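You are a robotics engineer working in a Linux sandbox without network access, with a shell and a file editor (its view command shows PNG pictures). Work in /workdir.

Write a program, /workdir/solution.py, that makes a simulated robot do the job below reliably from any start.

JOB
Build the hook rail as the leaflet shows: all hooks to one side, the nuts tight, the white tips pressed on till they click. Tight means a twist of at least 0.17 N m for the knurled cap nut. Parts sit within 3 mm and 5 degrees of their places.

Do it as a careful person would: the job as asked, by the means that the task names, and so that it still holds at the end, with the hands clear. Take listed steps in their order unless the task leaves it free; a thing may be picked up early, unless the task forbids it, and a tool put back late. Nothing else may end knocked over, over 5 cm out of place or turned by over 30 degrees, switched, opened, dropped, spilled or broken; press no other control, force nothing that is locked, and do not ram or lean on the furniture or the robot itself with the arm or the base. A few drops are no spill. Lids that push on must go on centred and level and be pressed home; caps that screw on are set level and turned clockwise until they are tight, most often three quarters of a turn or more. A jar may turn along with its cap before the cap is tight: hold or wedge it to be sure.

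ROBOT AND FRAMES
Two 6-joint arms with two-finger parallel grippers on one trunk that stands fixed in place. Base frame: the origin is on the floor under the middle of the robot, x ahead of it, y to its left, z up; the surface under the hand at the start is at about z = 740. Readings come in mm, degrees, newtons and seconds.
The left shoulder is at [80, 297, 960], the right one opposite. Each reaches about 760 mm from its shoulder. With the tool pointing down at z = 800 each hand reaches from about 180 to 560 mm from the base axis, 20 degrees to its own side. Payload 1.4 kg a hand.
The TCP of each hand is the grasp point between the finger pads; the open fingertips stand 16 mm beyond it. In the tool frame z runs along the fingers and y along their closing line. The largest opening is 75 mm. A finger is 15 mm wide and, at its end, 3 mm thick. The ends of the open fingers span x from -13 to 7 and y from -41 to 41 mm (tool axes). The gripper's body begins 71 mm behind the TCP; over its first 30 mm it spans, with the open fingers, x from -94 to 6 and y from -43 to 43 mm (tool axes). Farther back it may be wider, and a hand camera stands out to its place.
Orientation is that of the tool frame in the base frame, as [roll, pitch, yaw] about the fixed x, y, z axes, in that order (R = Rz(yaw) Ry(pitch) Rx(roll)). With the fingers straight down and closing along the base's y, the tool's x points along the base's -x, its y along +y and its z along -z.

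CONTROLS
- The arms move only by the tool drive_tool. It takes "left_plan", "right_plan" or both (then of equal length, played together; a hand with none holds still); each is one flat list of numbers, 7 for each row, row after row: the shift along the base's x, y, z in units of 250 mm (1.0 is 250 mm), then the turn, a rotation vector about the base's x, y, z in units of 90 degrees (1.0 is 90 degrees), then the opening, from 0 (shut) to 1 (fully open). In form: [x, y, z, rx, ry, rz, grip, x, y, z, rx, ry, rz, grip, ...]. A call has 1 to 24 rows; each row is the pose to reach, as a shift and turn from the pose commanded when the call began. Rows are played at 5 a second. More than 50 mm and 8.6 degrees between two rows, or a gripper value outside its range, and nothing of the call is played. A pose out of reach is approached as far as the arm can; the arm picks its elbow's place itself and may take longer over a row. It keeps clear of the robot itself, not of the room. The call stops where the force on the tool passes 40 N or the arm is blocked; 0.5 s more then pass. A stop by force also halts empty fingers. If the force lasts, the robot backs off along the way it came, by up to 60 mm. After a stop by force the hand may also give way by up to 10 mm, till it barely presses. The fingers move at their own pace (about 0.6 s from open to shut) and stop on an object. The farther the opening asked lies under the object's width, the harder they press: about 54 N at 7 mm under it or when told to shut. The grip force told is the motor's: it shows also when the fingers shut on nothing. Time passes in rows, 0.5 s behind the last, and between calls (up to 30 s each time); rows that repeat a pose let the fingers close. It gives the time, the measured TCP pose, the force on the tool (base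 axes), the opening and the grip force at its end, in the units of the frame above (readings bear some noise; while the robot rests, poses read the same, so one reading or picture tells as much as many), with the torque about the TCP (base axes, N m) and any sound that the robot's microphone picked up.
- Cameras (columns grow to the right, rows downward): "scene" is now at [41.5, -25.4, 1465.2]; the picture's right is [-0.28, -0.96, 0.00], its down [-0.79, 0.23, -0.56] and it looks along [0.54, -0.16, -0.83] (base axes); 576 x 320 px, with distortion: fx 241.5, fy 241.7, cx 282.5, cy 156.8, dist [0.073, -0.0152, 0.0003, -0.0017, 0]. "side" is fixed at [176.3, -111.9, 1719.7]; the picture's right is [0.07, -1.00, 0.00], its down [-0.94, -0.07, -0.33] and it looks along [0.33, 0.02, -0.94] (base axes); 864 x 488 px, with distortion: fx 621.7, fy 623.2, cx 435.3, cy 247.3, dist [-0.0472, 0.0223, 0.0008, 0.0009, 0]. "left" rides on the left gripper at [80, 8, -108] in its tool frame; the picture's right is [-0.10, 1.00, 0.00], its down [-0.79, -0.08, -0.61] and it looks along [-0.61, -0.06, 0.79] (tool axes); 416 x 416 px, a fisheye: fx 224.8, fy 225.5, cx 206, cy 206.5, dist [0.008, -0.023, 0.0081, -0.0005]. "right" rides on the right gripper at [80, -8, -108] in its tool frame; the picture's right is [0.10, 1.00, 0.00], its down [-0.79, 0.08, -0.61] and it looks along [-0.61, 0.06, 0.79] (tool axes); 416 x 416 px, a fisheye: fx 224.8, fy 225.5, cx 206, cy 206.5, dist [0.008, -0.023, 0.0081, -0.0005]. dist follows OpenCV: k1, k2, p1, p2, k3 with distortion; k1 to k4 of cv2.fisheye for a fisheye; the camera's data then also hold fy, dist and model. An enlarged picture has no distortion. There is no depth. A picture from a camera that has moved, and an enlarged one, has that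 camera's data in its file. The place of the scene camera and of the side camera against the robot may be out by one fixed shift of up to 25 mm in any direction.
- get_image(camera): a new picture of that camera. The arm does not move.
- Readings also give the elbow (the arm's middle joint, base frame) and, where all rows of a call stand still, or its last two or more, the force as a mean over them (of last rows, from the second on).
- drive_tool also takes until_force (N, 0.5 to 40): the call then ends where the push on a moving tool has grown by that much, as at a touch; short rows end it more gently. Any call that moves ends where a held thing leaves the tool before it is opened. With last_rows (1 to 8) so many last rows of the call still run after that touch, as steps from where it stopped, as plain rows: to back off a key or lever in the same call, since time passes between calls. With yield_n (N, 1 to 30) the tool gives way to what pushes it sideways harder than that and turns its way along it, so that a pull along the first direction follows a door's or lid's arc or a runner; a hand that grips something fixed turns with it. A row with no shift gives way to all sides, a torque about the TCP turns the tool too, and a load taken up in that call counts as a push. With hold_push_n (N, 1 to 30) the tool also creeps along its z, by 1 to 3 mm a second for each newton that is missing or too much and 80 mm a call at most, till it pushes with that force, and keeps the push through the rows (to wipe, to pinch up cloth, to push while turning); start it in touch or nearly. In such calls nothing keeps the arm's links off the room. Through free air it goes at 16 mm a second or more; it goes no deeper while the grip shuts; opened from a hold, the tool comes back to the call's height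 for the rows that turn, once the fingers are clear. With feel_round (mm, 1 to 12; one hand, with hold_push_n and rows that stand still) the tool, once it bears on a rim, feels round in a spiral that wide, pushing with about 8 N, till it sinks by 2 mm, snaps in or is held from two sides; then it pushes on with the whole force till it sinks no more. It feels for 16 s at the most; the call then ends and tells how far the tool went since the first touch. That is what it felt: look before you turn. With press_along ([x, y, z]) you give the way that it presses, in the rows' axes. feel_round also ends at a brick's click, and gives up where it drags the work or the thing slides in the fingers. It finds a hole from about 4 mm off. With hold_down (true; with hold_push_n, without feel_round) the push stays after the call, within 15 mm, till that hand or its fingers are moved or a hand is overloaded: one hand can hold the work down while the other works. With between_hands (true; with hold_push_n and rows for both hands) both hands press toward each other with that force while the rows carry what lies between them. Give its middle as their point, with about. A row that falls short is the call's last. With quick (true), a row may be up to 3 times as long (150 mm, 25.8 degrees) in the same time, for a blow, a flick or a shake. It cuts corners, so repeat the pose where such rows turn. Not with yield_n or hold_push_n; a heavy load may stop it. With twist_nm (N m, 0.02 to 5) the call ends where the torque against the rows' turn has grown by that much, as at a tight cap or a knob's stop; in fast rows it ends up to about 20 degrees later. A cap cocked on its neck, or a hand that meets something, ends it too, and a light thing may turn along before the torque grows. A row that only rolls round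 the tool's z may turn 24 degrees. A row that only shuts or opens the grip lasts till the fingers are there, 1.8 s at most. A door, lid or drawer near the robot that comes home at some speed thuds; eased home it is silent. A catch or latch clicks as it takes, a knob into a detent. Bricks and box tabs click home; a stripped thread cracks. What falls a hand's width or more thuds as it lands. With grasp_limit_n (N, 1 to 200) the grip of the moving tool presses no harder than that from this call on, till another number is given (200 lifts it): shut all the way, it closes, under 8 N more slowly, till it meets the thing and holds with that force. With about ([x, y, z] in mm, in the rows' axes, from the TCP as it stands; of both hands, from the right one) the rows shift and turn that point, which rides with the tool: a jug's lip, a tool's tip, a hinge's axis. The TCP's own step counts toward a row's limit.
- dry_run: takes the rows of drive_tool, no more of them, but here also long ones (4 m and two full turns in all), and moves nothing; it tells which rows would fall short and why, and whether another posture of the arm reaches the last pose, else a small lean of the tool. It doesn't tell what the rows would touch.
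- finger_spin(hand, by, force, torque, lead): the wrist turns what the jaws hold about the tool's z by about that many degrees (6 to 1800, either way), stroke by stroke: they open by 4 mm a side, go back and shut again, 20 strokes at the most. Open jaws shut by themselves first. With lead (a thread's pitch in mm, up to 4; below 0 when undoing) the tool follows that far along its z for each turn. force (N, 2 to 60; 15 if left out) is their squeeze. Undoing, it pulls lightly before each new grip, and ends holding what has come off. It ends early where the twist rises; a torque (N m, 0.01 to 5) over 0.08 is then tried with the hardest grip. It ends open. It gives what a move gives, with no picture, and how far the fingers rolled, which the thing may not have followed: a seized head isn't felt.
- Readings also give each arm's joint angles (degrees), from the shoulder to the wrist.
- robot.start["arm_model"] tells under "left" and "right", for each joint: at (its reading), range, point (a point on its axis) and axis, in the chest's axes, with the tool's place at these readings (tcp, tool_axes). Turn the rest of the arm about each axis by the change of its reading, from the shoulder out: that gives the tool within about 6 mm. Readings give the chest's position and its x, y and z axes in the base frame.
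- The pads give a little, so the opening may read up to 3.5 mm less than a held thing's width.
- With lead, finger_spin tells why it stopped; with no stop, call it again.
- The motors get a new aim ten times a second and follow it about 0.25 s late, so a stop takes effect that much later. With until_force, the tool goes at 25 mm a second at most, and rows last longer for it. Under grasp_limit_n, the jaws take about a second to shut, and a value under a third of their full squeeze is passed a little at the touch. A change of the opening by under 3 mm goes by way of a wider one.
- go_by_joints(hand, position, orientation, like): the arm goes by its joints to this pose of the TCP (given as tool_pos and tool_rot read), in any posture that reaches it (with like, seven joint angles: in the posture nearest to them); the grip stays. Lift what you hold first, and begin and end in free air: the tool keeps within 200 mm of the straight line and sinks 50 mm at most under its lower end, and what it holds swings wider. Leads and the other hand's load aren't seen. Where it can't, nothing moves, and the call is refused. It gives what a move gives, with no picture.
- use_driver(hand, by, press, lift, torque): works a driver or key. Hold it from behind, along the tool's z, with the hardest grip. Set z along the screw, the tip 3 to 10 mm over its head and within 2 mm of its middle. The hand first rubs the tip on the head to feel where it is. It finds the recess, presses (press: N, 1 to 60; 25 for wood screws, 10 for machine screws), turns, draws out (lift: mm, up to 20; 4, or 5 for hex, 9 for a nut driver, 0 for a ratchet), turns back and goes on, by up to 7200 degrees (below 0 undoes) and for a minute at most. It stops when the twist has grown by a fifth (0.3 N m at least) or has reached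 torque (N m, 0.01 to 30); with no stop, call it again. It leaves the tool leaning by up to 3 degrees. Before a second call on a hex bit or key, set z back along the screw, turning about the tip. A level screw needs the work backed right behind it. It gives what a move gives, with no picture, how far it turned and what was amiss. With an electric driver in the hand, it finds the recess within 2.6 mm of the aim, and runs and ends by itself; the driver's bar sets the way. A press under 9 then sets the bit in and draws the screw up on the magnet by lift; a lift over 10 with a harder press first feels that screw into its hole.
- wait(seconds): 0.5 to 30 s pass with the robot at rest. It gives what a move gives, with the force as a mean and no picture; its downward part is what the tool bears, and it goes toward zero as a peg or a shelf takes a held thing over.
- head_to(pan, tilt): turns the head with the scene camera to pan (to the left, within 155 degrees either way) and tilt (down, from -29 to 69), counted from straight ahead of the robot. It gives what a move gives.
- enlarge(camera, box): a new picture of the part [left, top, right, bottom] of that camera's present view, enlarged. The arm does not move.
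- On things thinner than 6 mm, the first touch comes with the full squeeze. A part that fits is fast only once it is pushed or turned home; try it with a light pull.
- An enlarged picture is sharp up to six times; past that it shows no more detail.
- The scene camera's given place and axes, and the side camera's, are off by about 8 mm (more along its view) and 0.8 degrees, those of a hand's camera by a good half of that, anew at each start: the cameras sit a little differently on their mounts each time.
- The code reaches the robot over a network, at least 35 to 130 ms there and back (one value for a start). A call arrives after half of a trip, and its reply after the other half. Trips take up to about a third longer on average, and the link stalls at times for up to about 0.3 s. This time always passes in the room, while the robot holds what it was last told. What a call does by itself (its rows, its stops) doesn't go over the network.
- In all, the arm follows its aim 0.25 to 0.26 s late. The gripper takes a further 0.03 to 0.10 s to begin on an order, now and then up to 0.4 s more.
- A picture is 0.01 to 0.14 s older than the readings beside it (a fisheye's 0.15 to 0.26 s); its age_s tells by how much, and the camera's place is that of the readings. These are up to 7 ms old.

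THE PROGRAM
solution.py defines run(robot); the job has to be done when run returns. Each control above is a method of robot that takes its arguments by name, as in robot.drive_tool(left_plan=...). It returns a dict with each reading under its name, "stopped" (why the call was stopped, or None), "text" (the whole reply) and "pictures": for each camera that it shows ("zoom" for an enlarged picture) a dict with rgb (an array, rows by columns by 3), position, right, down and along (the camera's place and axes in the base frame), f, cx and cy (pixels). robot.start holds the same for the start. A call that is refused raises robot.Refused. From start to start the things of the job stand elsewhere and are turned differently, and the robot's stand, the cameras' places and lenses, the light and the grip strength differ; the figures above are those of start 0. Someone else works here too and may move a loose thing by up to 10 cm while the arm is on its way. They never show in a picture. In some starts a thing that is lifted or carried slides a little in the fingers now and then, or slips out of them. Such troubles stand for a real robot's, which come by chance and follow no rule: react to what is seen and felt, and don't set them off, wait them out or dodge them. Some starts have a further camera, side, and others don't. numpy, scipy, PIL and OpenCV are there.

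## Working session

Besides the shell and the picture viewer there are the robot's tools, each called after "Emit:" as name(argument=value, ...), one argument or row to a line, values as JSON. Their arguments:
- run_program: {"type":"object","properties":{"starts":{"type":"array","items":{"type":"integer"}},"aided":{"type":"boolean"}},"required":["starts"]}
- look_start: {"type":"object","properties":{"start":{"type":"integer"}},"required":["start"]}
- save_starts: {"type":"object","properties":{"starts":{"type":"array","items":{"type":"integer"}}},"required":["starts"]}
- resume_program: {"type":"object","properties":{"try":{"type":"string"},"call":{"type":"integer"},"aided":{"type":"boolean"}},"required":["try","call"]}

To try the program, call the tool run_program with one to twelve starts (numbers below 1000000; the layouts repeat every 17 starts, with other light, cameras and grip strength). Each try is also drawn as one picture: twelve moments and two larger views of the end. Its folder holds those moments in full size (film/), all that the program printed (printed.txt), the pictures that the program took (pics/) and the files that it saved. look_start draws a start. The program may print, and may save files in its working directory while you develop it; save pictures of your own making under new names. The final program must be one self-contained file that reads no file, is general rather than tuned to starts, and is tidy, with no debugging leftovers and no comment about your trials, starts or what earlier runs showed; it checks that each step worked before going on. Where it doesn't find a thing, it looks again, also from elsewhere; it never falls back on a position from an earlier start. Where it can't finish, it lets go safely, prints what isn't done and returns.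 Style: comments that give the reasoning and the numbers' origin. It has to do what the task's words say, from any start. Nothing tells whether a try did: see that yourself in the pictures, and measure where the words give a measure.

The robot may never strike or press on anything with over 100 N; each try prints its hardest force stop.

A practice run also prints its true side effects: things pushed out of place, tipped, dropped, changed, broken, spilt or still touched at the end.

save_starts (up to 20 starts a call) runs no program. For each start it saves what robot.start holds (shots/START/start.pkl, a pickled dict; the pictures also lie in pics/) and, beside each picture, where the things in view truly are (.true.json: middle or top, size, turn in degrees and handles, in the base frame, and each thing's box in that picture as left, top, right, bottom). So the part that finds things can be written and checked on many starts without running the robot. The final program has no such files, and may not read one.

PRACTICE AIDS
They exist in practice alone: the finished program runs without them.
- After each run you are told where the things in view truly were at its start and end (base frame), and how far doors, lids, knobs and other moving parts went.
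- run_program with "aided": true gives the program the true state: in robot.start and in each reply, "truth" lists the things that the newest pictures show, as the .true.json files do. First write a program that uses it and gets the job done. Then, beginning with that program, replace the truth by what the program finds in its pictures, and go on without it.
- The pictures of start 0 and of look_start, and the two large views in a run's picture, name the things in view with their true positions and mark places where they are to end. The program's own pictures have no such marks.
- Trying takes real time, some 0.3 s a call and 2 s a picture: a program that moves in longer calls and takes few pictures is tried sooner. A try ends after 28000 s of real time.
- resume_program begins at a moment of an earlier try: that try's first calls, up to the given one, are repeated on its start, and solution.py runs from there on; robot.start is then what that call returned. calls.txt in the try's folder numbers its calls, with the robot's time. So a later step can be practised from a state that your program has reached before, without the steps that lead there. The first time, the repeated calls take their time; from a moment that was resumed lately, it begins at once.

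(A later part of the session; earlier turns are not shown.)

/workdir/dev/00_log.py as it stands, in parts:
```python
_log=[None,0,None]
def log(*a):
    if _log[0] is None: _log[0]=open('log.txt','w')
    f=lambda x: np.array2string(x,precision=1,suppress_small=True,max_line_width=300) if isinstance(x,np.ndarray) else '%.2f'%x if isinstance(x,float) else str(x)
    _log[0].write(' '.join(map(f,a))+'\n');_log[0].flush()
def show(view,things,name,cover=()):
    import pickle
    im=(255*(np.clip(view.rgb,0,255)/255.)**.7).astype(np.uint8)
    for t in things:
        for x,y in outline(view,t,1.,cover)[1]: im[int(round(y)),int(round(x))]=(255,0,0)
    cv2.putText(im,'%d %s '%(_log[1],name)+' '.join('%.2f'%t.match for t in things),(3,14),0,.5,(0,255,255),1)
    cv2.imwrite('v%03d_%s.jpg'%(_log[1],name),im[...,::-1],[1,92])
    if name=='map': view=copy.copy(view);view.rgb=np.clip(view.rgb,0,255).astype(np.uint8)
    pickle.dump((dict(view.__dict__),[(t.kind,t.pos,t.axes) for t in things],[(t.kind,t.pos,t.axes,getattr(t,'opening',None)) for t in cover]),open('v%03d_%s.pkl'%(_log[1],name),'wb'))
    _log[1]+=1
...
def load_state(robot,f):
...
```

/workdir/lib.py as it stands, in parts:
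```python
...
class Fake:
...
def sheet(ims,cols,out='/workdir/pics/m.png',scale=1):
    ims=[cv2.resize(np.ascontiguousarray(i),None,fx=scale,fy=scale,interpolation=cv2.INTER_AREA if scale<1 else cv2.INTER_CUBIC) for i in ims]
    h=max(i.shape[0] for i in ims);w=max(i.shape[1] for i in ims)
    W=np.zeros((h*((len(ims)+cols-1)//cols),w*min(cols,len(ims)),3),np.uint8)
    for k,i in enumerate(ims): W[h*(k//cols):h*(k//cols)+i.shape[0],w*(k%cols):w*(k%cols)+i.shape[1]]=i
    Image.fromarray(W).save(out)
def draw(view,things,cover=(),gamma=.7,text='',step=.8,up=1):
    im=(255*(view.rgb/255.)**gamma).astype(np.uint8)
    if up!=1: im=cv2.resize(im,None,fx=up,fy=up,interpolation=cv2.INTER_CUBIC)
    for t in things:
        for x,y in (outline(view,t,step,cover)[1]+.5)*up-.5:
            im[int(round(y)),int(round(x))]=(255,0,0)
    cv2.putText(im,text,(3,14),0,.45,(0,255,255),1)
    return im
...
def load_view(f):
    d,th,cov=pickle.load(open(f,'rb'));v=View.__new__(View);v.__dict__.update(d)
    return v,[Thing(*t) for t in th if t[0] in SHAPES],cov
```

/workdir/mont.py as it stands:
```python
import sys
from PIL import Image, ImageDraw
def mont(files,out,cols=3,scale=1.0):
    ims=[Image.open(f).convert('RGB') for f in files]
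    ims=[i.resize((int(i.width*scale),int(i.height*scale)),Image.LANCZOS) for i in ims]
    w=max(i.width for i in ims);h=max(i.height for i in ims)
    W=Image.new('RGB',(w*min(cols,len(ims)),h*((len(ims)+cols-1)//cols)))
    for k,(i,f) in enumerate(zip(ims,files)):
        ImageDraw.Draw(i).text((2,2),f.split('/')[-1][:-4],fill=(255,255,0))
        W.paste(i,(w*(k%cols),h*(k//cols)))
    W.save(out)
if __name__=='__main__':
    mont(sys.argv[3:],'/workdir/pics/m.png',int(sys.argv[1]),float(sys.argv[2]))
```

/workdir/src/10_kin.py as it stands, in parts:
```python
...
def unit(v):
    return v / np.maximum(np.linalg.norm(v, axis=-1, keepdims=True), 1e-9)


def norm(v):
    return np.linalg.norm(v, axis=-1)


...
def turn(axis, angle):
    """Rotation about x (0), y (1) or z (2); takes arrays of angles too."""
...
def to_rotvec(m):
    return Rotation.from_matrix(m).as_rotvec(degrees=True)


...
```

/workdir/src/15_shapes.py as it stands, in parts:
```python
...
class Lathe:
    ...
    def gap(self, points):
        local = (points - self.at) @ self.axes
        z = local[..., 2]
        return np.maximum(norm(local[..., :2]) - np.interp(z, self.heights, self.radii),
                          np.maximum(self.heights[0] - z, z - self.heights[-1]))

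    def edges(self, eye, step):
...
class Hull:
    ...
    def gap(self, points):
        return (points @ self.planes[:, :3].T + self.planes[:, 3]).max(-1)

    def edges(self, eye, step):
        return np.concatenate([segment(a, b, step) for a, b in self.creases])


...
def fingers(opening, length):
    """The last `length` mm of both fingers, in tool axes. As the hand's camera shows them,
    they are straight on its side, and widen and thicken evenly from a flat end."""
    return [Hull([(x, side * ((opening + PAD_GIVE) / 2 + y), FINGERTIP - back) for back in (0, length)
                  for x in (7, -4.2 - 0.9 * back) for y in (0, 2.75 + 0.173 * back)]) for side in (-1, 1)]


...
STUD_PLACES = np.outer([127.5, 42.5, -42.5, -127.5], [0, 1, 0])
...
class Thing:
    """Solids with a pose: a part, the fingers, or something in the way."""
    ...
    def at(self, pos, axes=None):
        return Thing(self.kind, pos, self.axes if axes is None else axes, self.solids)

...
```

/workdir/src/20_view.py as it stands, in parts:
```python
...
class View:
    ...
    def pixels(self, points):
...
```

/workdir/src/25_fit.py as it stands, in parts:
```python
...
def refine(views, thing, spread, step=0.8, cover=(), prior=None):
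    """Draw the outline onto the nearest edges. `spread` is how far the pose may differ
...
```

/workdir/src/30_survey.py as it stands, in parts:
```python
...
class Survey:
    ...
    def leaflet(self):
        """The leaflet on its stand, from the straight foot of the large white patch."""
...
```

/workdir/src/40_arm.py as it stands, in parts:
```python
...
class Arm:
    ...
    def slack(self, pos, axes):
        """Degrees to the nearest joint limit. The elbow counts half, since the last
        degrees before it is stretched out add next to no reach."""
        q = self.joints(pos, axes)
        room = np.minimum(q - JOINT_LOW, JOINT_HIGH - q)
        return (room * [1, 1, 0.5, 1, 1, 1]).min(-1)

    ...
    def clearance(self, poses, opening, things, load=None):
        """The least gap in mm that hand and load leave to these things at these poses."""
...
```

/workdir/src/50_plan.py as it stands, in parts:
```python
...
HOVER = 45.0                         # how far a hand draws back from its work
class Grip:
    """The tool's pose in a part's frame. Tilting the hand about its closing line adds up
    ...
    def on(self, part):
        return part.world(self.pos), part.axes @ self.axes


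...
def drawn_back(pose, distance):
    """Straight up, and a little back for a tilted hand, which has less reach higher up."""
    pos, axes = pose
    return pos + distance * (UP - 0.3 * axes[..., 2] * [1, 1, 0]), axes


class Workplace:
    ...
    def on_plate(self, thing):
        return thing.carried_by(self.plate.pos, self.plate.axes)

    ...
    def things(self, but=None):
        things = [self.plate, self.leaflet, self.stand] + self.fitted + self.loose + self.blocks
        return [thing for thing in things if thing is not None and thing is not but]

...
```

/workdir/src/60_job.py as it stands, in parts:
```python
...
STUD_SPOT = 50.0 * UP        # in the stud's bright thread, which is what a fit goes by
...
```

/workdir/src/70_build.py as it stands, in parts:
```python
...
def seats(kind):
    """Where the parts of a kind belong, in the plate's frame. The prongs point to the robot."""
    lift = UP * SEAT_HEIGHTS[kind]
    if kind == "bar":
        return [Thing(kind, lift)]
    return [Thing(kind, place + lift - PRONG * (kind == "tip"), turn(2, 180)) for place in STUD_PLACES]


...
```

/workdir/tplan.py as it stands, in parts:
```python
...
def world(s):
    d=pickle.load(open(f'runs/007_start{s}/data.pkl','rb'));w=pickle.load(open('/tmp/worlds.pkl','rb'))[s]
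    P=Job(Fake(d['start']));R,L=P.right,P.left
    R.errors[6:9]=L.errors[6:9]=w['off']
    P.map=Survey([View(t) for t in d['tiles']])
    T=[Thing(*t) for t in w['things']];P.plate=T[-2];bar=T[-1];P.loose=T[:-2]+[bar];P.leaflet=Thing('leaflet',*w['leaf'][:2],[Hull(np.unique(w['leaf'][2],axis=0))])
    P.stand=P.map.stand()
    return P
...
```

```bash
cd /workdir && ls runs/022_start19 | grep jpg | tail -22 | tr '\n' ' '; python3 mont.py 4 0.9 runs/022_start23/v052_hook.jpg runs/022_start23/v054_hook.jpg runs/022_start23/v056_hook.jpg runs/022_start23/v058_hook.jpg $(ls runs/022_start19/v*hook.jpg | tail -12 | head -2) $(ls runs/022_start22/v*hook.jpg | tail -10 | head -2)
```

```text
v085_hook.jpg v086_hook.jpg v087_hook.jpg v088_hook.jpg v089_stud.jpg v090_hook.jpg v091_hook.jpg v092_map.jpg v093_hook.jpg v094_hook.jpg v095_map.jpg v096_hook.jpg v097_hook.jpg v098_map.jpg v099_hook.jpg v100_hook.jpg v101_map.jpg v102_hook.jpg v103_hook.jpg v104_map.jpg v105_hook.jpg v106_hook.jpg 
```

View /workdir/pics/m.png

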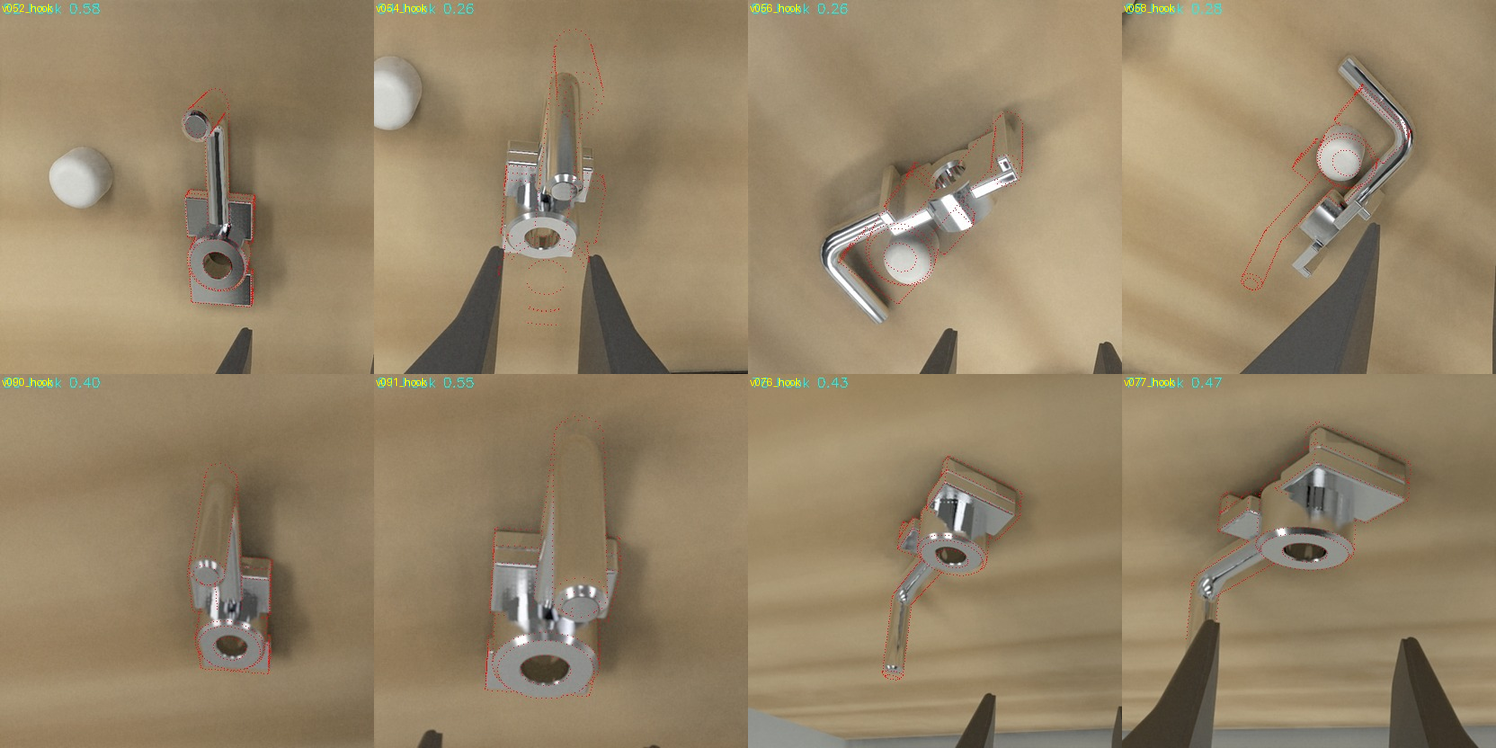

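```bash
cd /workdir
cat > ld.py <<'E'
from lib import *
exec(open('dev/00_log.py').read().replace('def log(','def _log_(').replace('def show(','def _show_('))
def state(run,name):
    d=pickle.load(open(f'/workdir/runs/{run}/{name}.pkl','rb'))
    return load_state(Fake(d['start']),f'/workdir/runs/{run}/{name}.pkl')
E
python3 - <<'E'
from ld import *
for s in (17,28):
    J=state('022_start%d'%s,'spacer');R=J.right
    bar=[p for p in J.loose if p.kind=='bar'][0];print(s,bar.pos,bar.yaw,norm((bar.pos-R.base-R.errors[6:9])[:2]),J.plate.pos,J.leaflet.pos)
    for roll in (0,4,8,12,16,20,24):
        row=[]
        for turned in (-90,90):
            best=None
            for tilt in range(-30,31,5):
              for sg in (1,-1):
                g=Grip('bar',tilt,turned,sg*roll);pose=g.on(bar)
                sl=min(R.slack(*pose),R.slack(*drawn_back(pose,HOVER)))
                if best is None or sl>best[0]: best=(sl,g,pose)
            sl,g,pose=best
            poses=[drawn_back(pose,d) for d in (0,15,HOVER)]
            cl={t.kind:round(R.clearance(poses,g.opening,[t]),1) for t in J.things(bar) if R.clearance(poses,g.opening,[t])<8}
            tg=J.on_plate(seats('bar')[0]);p2=Grip('bar',g.tilt,g.turned).on(tg)
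            row.append('%d t%d r%d slack %.1f %s place slack %.1f'%(turned,g.tilt,g.roll,sl,cl,R.slack(*drawn_back(p2,HOVER))))
        print(' | '.join(row))
E
```

```text
17 [582.53886362 -92.9942709  754.        ] 9.453534096341286 561.7390012537323 [ 493.79107592 -158.68179543  738.6505412 ] [672.88185124 -70.7227324  740.        ]
-90 t-30 r0 slack -12.1 {'rest': np.float64(5.7)} place slack 23.6 | 90 t30 r0 slack -13.8 {'rest': np.float64(5.6)} place slack 28.5
-90 t-25 r4 slack -0.7 {'rest': np.float64(4.2)} place slack 21.8 | 90 t30 r-4 slack -3.5 {'rest': np.float64(4.0)} place slack 28.5
-90 t-20 r8 slack 8.9 {'rest': np.float64(2.5)} place slack 20.0 | 90 t30 r-8 slack 8.7 {'rest': np.float64(2.3)} place slack 28.5
-90 t-15 r12 slack 14.7 {'rest': np.float64(0.7)} place slack 18.2 | 90 t30 r-12 slack 15.0 {'rest': np.float64(0.7)} place slack 28.5
-90 t-15 r16 slack 19.4 {'rest': np.float64(-1.0)} place slack 18.2 | 90 t30 r-16 slack 19.8 {'rest': np.float64(-1.0)} place slack 28.5
-90 t-15 r20 slack 22.7 {'rest': np.float64(-2.3)} place slack 18.2 | 90 t30 r-20 slack 24.0 {'rest': np.float64(-2.3)} place slack 28.5
-90 t-25 r24 slack 25.0 {'rest': np.float64(-1.8)} place slack 21.8 | 90 t30 r-24 slack 27.4 {'rest': np.float64(-1.8)} place slack 28.5
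28 [ 599.48183881 -348.3102517   754.        ] 5.0281486734525975 550.6025962549321 [ 479.51600917 -206.36326453  738.65633096] [690.43179397 -54.33816063 740.        ]
-90 t30 r0 slack -11.9 {'rest': np.float64(5.6)} place slack 11.5 | 90 t-20 r0 slack -11.4 {'rest': np.float64(6.0)} place slack 19.7
-90 t30 r4 slack 1.4 {'rest': np.float64(4.0)} place slack 11.5 | 90 t-15 r-4 slack 1.5 {'rest': np.float64(4.2)} place slack 21.2
-90 t30 r8 slack 10.6 {'rest': np.float64(2.3)} place slack 11.5 | 90 t-10 r-8 slack 10.3 {'rest': np.float64(2.5)} place slack 22.6
-90 t30 r12 slack 16.5 {'rest': np.float64(0.7)} place slack 11.5 | 90 t-10 r-12 slack 16.1 {'rest': np.float64(0.7)} place slack 22.6
-90 t30 r16 slack 21.2 {'rest': np.float64(-1.0)} place slack 11.5 | 90 t-5 r-16 slack 20.8 {'rest': np.float64(-1.0)} place slack 23.8
-90 t30 r20 slack 25.2 {'rest': np.float64(-2.3)} place slack 11.5 | 90 t-10 r-20 slack 24.7 {'rest': np.float64(-2.3)} place slack 22.6
-90 t25 r24 slack 28.8 {'rest': np.float64(-1.8)} place slack 14.5 | 90 t-15 r-24 slack 27.2 {'rest': np.float64(-1.8)} place slack 21.2
```

```bash
cd /workdir && for s in 19 25 26 22; do ls runs/022_start$s/ | grep -E "bar.jpg|plate.jpg" | tr '\n' ' '; echo; done; python3 mont.py 4 0.9 $(ls runs/022_start25/v*bar.jpg | tail -4) $(ls runs/022_start25/v*plate.jpg | tail -4)
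```

```text
v003_plate.jpg v035_plate.jpg v061_bar.jpg v062_bar.jpg v063_bar.jpg v064_bar.jpg v065_bar.jpg v066_bar.jpg v067_bar.jpg v068_bar.jpg v069_bar.jpg v070_plate.jpg 
v003_plate.jpg v039_plate.jpg v065_bar.jpg v066_bar.jpg v067_bar.jpg v068_bar.jpg v069_bar.jpg v070_bar.jpg v071_bar.jpg v072_bar.jpg v073_bar.jpg v074_bar.jpg v075_plate.jpg v076_plate.jpg 
v003_plate.jpg v039_plate.jpg v056_bar.jpg v057_bar.jpg v058_bar.jpg v059_bar.jpg v060_bar.jpg v061_bar.jpg v062_bar.jpg v063_bar.jpg v064_bar.jpg v065_plate.jpg 
v003_plate.jpg v043_bar.jpg v044_bar.jpg v045_bar.jpg v046_bar.jpg v047_bar.jpg v048_bar.jpg v049_bar.jpg v050_bar.jpg v051_bar.jpg v052_plate.jpg 
```

View /workdir/pics/m.png

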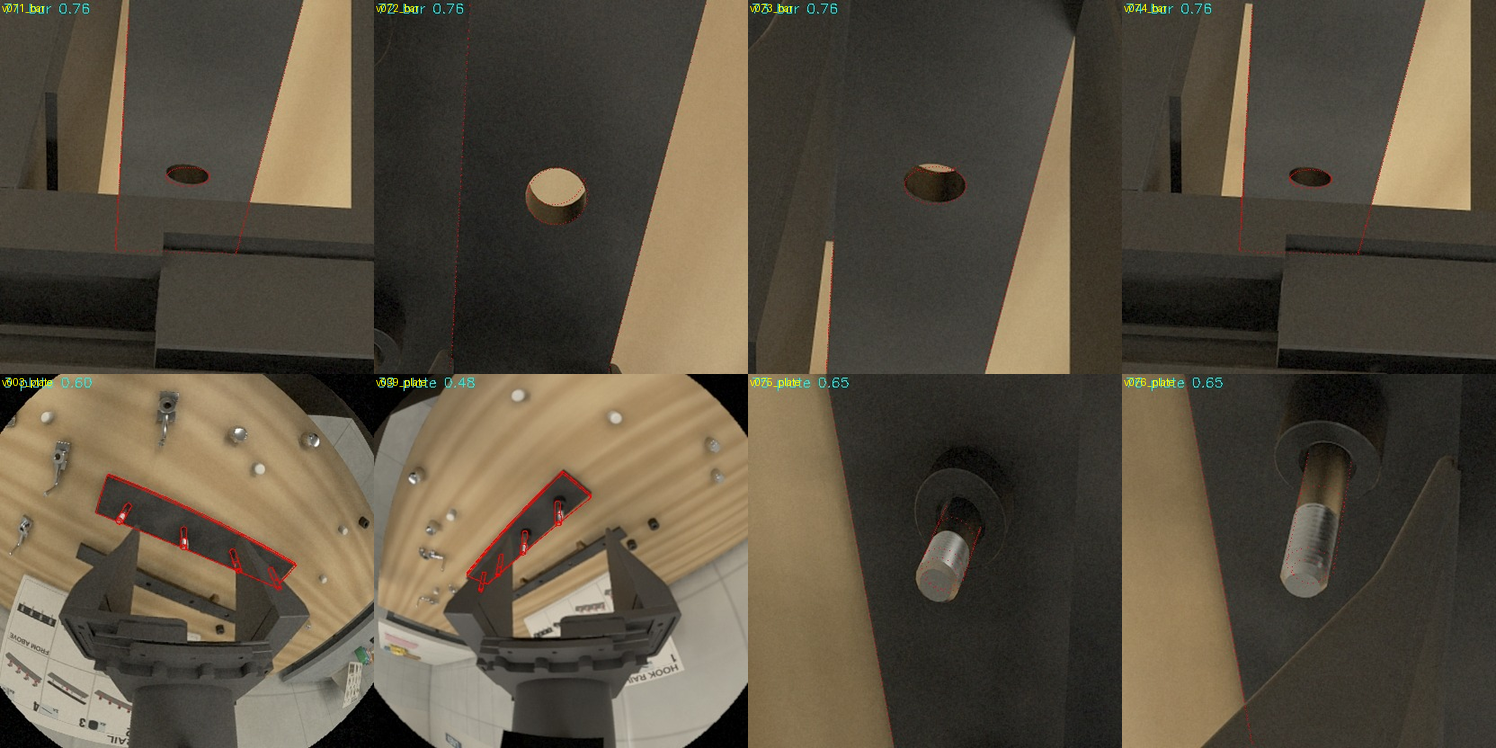

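```bash
cd /workdir && python3 - <<'E'
from ld import *
for s,idx,roll in ((19,(67,68,69),4),(25,(72,73,74),-4),(26,(62,63,64),4),(22,(49,50,51),0)):
    V=[load_view('runs/022_start%d/v%03d_bar.pkl'%(s,i)) for i in idx]
    views=[v[0] for v in V];bar=V[0][1][0]
    cover=[Thing('fingers',*views[0].tool,fingers(29.4,80))]
    out=[]
    for r0 in (-6,-3,0,3,6):
        g=bar.at(bar.pos,bar.axes@turn(1,r0))
        f=refine(views,g,[1,1,1,5,5,1],cover=cover,step=.5);f=refine(views,f,[1,1,1,5,5,1],cover=cover,prior=g,step=.5)
        out.append('%.1f(%.2f)'%(to_rotvec(bar.axes.T@f.axes)[1],f.soft))
    print(s,roll,'closing line in bar frame',(bar.axes.T@views[0].tool[1][:,1]).round(3),out)
E
```

```text
19 4 closing line in bar frame [1.    0.006 0.016] ['2.6(0.75)', '2.8(0.75)', '2.9(0.75)', '3.0(0.75)', '3.1(0.75)']
25 -4 closing line in bar frame [-1.     0.003  0.021] ['-0.3(0.57)', '-0.2(0.57)', '-0.0(0.57)', '6.2(0.67)', '6.6(0.68)']
26 4 closing line in bar frame [ 0.999 -0.002  0.052] ['2.3(0.78)', '2.3(0.78)', '2.4(0.78)', '2.4(0.78)', '2.5(0.78)']
22 0 closing line in bar frame [ 1.    -0.001  0.008] ['-0.4(0.76)', '-0.3(0.76)', '-0.1(0.76)', '1.9(0.72)', '1.9(0.72)']
```

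```bash
cd /workdir && cat > stat.py <<'E'
import sys,re,glob,collections
S=collections.defaultdict(list)
for d in sys.argv[1:]:
  for f in sorted(glob.glob('/workdir/runs/%s_*/log.txt'%d)):
    kind=None
    for l in open(f):
        w=l.split()
        if l.startswith('== fetch'): kind=w[2];cur=dict(p=0,s=0,t=None,d=None,tilt=w[3]);S[kind].append(cur)
        elif l.startswith('peck'): cur['p']+=1;cur['d']=float(w[4]);cur['at']=(w[1],w[2])
        elif l.startswith('shake'): cur['s']+=1;cur['d']=float(w[1])
        elif l.startswith('touch'): cur['t']=float(w[1])
for k,v in S.items():
    v=[c for c in v if c['p']]
    print(k,len(v),'pecks',dict(sorted(collections.Counter(c['p'] for c in v).items())),'shakes',dict(sorted(collections.Counter(c['s'] for c in v).items())))
    print('   depth',' '.join('%.0f'%c['d'] for c in v));print('   touch',' '.join('%.1f'%c['t'] for c in v if c['t'] is not None))
    print('   late',[(c['tilt'],)+c['at'] for c in v if c['p']>1])
E
mv stat.py stats.py; python3 stats.py 022; grep -h "^press" runs/022_start21/log.txt | head -12; grep -h "^stroke" runs/022_start26/log.txt | awk '/torque/' | cut -c1-120
```

```text
spacer 47 pecks {1: 43, 2: 2, 3: 1, 7: 1} shakes {0: 47}
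   depth 48 48 47 48 48 47 47 47 47 48 48 48 48 48 48 47 47 47 47 48 47 48 48 48 48 48 48 47 47 47 47 48 48 48 48 48 48 48 47 47 48 48 47 47 48 49 48
   touch 0.6 2.2 1.8 1.5 1.3 2.0 0.6 0.7 0.1 -0.4 1.3 1.3 2.8 1.2 2.1 1.8 1.8 1.6 1.2 1.7 2.5 2.1 0.4 1.5 1.9 0.6 0.9 1.7 2.1 2.3 0.8 0.9 1.8 1.6 2.0 1.5 2.0 1.9 1.7 0.9 1.1 0.8 -0.5 -0.8 0.5 0.5 2.0
   late [('30', '-1.50', '0'), ('20', '-3', '0'), ('10', '1.50', '0'), ('25', '1.50', '0')]
bar 9 pecks {1: 5, 2: 1, 5: 2, 10: 1} shakes {0: 5, 1: 2, 5: 1, 6: 1}
   depth 30 33 31 33 30 30 21 31 30
   touch 
   late [('0', '1.70', '-1.70'), ('0', '0', '-1.50'), ('10', '0', '-1.50'), ('0', '1.50', '0')]
hook 26 pecks {1: 26} shakes {0: 14, 1: 9, 2: 1, 3: 2}
   depth 25 26 26 26 27 26 27 25 25 25 25 24 26 27 26 26 25 26 26 27 26 26 25 26 24 26
   touch 2.1 3.7 0.1 -0.1 -0.6 0.5 -1.9 2.3 2.6 2.5 -0.9 0.2 2.1 2.8 2.4 1.7 0.8 -0.2 1.4 2.4 2.2 -0.2 2.9 3.2 0.7 0.8
   late []
nut 20 pecks {1: 18, 2: 1, 6: 1} shakes {0: 20}
   depth 7 6 7 6 7 7 7 6 6 6 6 7 7 7 7 6 7 7 6 6
   touch -1.0 0.3 -0.6 1.1 1.8 -2.5 -1.7 -0.5 1.0 0.8 1.0 1.3 0.4 -0.6 -1.7 0.1 -0.6 1.9 0.8 2.4
   late [('0', '1.50', '0'), ('30', '3', '0')]
tip 18 pecks {1: 18} shakes {0: 18}
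   depth 4 4 4 5 4 4 4 4 5 4 4 4 4 5 4 4 4 5
   touch -0.6 -1.4 -0.5 1.4 -0.4 -0.3 -2.1 -0.2 -0.0 0.5 -0.8 -0.8 -1.6 -0.9 -1.5 -1.5 -1.4 -0.8
   late []
press 4.87 1.32 [2.  0.6 1.5] False
press 5.05 2.64 [-2.9 -1.1  2.8] False
press 5.56 3.63 [2.6 0.7 7.1] False
press 6.14 4.55 [ 0.1 -0.3  6.7] False
press 6.71 5.48 [-1.1 -1.   7.4] False
press 7.41 6.28 [-0.3  0.9  6.9] False
press 9.07 6.12 [0.6 0.6 6.5] True
press 10.32 6.37 [-0.8  0.   9.4] True
press 4.74 1.22 [-0.3 -0.5  0.5] False
press 4.91 2.54 [-3.3  0.4  2. ] False
press 5.23 3.73 [-0.2 -0.5  4.8] False
press 5.40 5.06 [1.8 0.6 6.9] False
stroke 2316 20.90 [-0.4  0.9 -0.2] -0.05 -1.21  10 (right hand): the torque grew by the amoun
stroke 2317 20.50 [-0.5 -0.5  0.7] -0.03 1.29  4 (right hand): the torque grew by the amount
stroke 2170 20.50 [-5.3 -1.5  0. ] -0.10 -4.11  17 (right hand): the torque grew by the amoun
stroke 2174 20.50 [1.6 1.1 2.1] -0.06 -0.95  5 (right hand): the torque grew by the amount
stroke 2168 20.50 [-5.  -0.3  0.7] -0.10 -3.73  17 (right hand): the torque grew by the amoun
stroke 2172 20.50 [-4.6 -0.9 -0.7] -0.01 -0.06  5 (right hand): the torque grew by the amount
stroke 2168 20.90 [-2.3  0.3  0.8] -0.09 -2.87  17 (right hand): the torque grew by the amoun
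stroke 2170 20.50 [1.4 0.6 2.6] -0.06 0.17  4 (right hand): the torque grew by the amount
```

```bash
cd /workdir && for s in 18 21 23 24 25 27; do echo $s; awk '/== fetch bar/{p=1} /STATE bar|SETBACK/{p=0} p' runs/022_start$s/log.txt | grep -A30 "^held" | grep -E "settle|peck|pin" | cut -c1-100 | paste -sd' ' | sed 's/  */ /g; s/peck/\n   peck/g' | head -7; done
```

```text
18
 settle [0.8 0.7 0. ] [0.3 0.2 0.1] pin [ 1.2 -3. -0.3] 0.69 settle [-0.6 0.3 -1.1] [ 0.2 0.3 -0.1] 
   peck 0 0 depth 29.78 [0.4 0.3] [1.8 2. 0.8]
21
 settle [-1.5 1.2 -1.5] [ 0.3 0.2 -0. ] pin [ 1.5 -0.7 -0.4] 0.81 settle [-0.6 0.2 0.2] [ 0.2 0.1 -0. ] 
   peck 0 0 depth 16.29 [-1. -0.1] [ 1.8 0.6 -1.9]
23
 settle [-0. 0.5 -0.5] [ 0.4 0.1 -0.1] pin [ 0.6 -3.9 -0.5] 0.60 settle [-0.5 0.6 -1.1] [ 0.3 0.1 -0. ] 
   peck 0 0 depth -0.92 [0.4 0.9] [0. 0.5 0.6] settle [-0.5 0.5 -1.9] [0.1 0. 0.1] 
   peck 1.50 0 depth -1.22 [-0.3 2.2] [0.5 0.4 2.2] settle [-0.2 -0.6 -2.1] [-0. 0. -0.2] 
   peck -1.50 0 depth -1.33 [ 0.3 -0.5] [ 0.1 -0.3 0.7] settle [ 0.6 1.1 -1.5] [ 0.2 -0.1 -0. ] 
   peck 0 1.50 depth -1.23 [-1.2 0.4] [-0.5 0.7 0.5] settle [-0.1 -0.2 -1.9] [-0. 0. -0.] 
   peck 0 -1.50 depth -1.30 [2.2 0.1] [-0.8 0.2 1.3] settle [ 0.7 0.8 -0.8] [-0. 0.1 -0.1] 
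   peck 3 0 depth -1.47 [0.5 4.3] [-0.6 -0.4 0.2] settle [ 0.4 0.1 -0.9] [-0. -0.1 -0. ] 
24
 settle [-1.3 -1.2 -2. ] [-0.4 0.2 0. ] pin [ 0.2 1.8 -0.5] 0.58 settle [-1.5 -1. -1.6] [-0.1 0.2 0. ] 
   peck 0 0 depth -0.64 [-0.8 -0.2] [-2.3 0.4 0.1] settle [ 0.2 -1.3 -1.4] [-0.2 0.1 -0.1] 
   peck 1.50 0 depth -0.94 [-0.2 -2.5] [1.9 1.1 3.3] settle [-0.1 -0.3 -1.6] [ 0. -0. 0.2] 
   peck -1.50 0 depth 2.25 [0.5 2. ] [ 1.4 0.2 -2.8] settle [-0.2 1.1 1.1] [0.1 0.1 0. ] 
   peck 0 1.50 depth 0.98 [1.2 1.5] [-1.8 -1.1 -0.5] settle [ 1.9 -0.2 -1. ] [-0.1 -0.5 0.2] 
   peck 0 -1.50 depth 22.67 [-0.2 1. ] [-0.4 0.7 2. ]
25
 settle [0.5 0.2 1.1] [-0. -0.1 0.1] pin [ 0.2 -1.8 -1.6] 0.65 settle [ 0.3 -0.6 0.5] [-0.1 -0.2 -0.1] 
   peck 0 0 depth -3.26 [ 0.4 -0.1] [ 0.3 -0.4 1.3] settle [ 0. 0.3 -0.8] [ 0.2 -0.2 0.1] 
   peck 1.50 0 depth -3.24 [-0.1 1.5] [0.9 0.6 2.7] settle [ 0.1 0.7 -0.8] [ 0.1 -0.1 -0. ] 
   peck -1.50 0 depth -3.50 [-0.4 -0.9] [3.4 1.1 2.1] settle [ 0.3 -0.1 -1.2] [ 0.1 -0.2 0.2] 
   peck 0 1.50 depth -3.69 [-1.3 -0.2] [0. 0.6 1.2] settle [-0.2 0.2 -1.9] [ 0. -0.2 -0.2] 
   peck 0 -1.50 depth 19.88 [0.8 0.6] [ 1.6 0. -0.5]
27
 settle [-0.8 0.7 -1.1] [0.3 0.1 0.1] pin [ 2.6 -3.4 -0.3] 0.56 settle [-0.7 -0. -1.2] [0.2 0.1 0.1] 
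   peck 0 0 depth -1.55 [-1.1 0.4] [0.5 0.3 1.4] settle [-0.3 -0.1 -0.9] [0.2 0. 0.1] 
   peck 1.50 0 depth 29.67 [-0.2 2.1] [0.6 0.9 0.8]
```

```bash
cd /workdir && python3 - <<'E'
from ld import *
ims=[]
for s in (18,21,23,24,27,26,19,22):
    fs=sorted(glob.glob('runs/022_start%d/v*_plate.pkl'%s));b=sorted(glob.glob('runs/022_start%d/v*_bar.pkl'%s))[-1]
    for g in fs:
        if g>b:
            v,th,_=load_view(g);p=th[0]
            st=p.world(STUD_PLACES+STUD_SPOT);px=v.pixels(st);i=norm(px-208).argmin()
            r=st[i]-v.pos;print(s,g[-14:],i,r.round(),round(np.degrees(np.arctan2(norm(r[:2]),-r[2]))))
            ims.append(draw(v,[p],text=str(s)))
sheet(ims,4,scale=.9)
E
```

```text
18 v052_plate.pkl 2 [  32.   40. -153.] 19
21 v053_plate.pkl 2 [  40.   35. -141.] 21
23 v051_plate.pkl 2 [  32.   34. -144.] 18
24 v053_plate.pkl 1 [  50.  -37. -146.] 23
24 v117_plate.pkl 0 [ 128. -138. -204.] 43
27 v055_plate.pkl 2 [  39.   37. -146.] 20
27 v099_plate.pkl 0 [ 104. -154. -192.] 44
26 v065_plate.pkl 1 [  51.  -30. -145.] 22
19 v070_plate.pkl 1 [  59.  -20. -154.] 22
22 v052_plate.pkl 1 [  51.  -25. -155.] 20
```

View /workdir/pics/m.png

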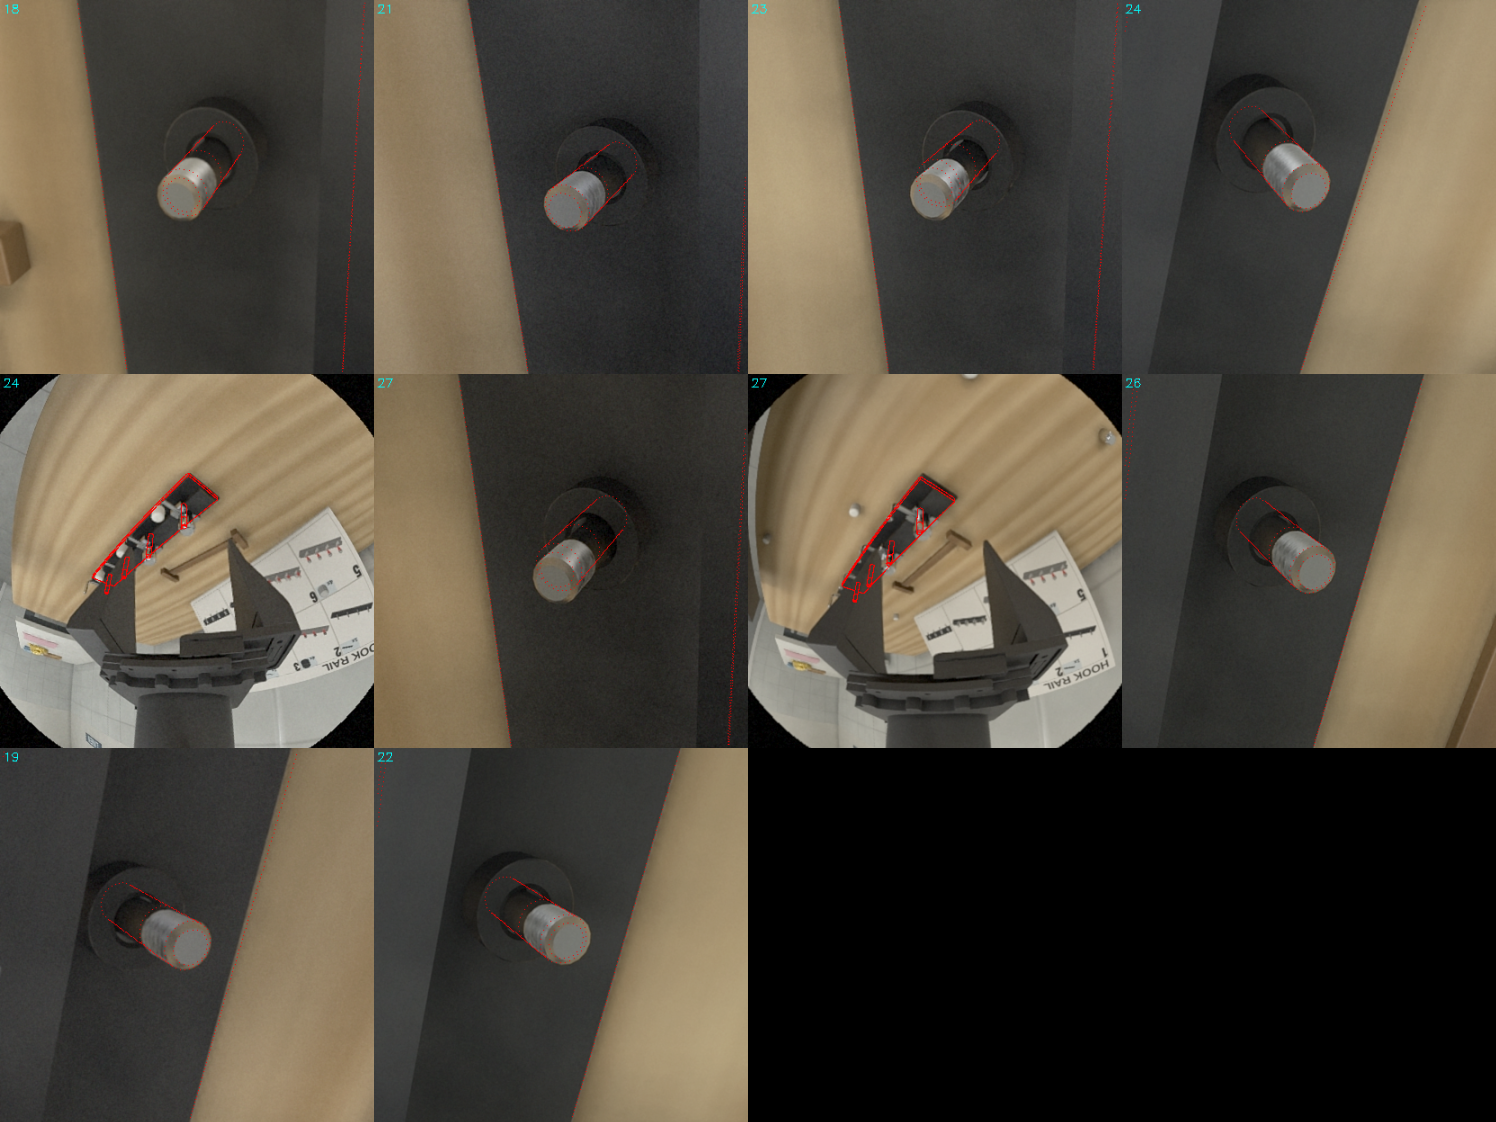

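```bash
cd /workdir && cp -r src /workdir/src_022 && cat sub.py && python3 - <<'E'
from lib import *
# stable rests of the hook from its convex hull
H=Thing('hook',(0,0,0))
g=np.stack(np.meshgrid(np.arange(-20,52,.5),np.arange(-12,12.1,.5),np.arange(0,41,.5),indexing='ij'),-1).reshape(-1,3)+.01
ins=(H.gap(g)<0)&(norm(g[:,:2])>4.6)
com=g[ins].mean(0);print('com',com,'vol',ins.sum()/8,'g steel',ins.sum()/8*7.85e-3)
pts=np.concatenate([s.edges(np.array(e,float),.7)[:,:3] for s in H.solids for e in ([1,0,2000],[2000,1,0],[1,2000,0],[1,-2000,0],[-2000,1,0],[1,0,-2000])])
pts=pts[ConvexHull(pts).vertices]-com
rng=np.random.default_rng(0);D=unit(rng.normal(size=(1500,3)))
h=lambda d:(d@pts.T).max(-1)
for k in range(1500):
    T=unit(D+rng.normal(size=D.shape)*.03*(1 if k<1000 else .2));b=h(T)<h(D);D[b]=T[b]
out=[]
for d in D:
    for o in out:
        if o[0]@d>.995: o[1]+=1;break
    else: out.append([d,1])
for d,n in sorted(out,key=lambda o:-o[1]): print(d.round(2),n,'com height',h(d).round(1),'middle height',((pts+com-[15.75,0,20])@d).max().round(1))
E
```

```text
def sub(f,a,b):
    f='/workdir/'+f;s=open(f).read();assert s.count(a)==1,(f,a,s.count(a));open(f,'w').write(s.replace(a,b))
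com [11.06833912 -0.09821449 10.21116584] vol 7923.5 g steel 62.19947499999999
[ 0.03 -0.98  0.21] 442 com height 10.4 middle height 8.3
[0.03 0.98 0.21] 440 com height 10.6 middle height 8.3
[ 0.  0. -1.] 372 com height 10.2 middle height 20.0
[-0.41 -0.06  0.91] 214 com height 13.5 middle height 6.5
[-0.41  0.09  0.91] 10 com height 13.5 middle height 6.5
[-0.4  -0.19  0.9 ] 6 com height 13.5 middle height 6.6
[-0.28  0.63  0.73] 5 com height 13.5 middle height 7.6
[-0.39  0.22  0.89] 3 com height 13.6 middle height 6.7
[-0.28 -0.61  0.74] 3 com height 13.4 middle height 7.6
[-0.34 -0.44  0.83] 1 com height 13.6 middle height 7.1
[-0.03 -0.95  0.31] 1 com height 11.2 middle height 8.4
[-0.35  0.44  0.83] 1 com height 13.7 middle height 7.1
[-0.15 -0.84  0.53] 1 com height 12.6 middle height 8.2
[-0.2  -0.77  0.61] 1 com height 13.0 middle height 8.0
```

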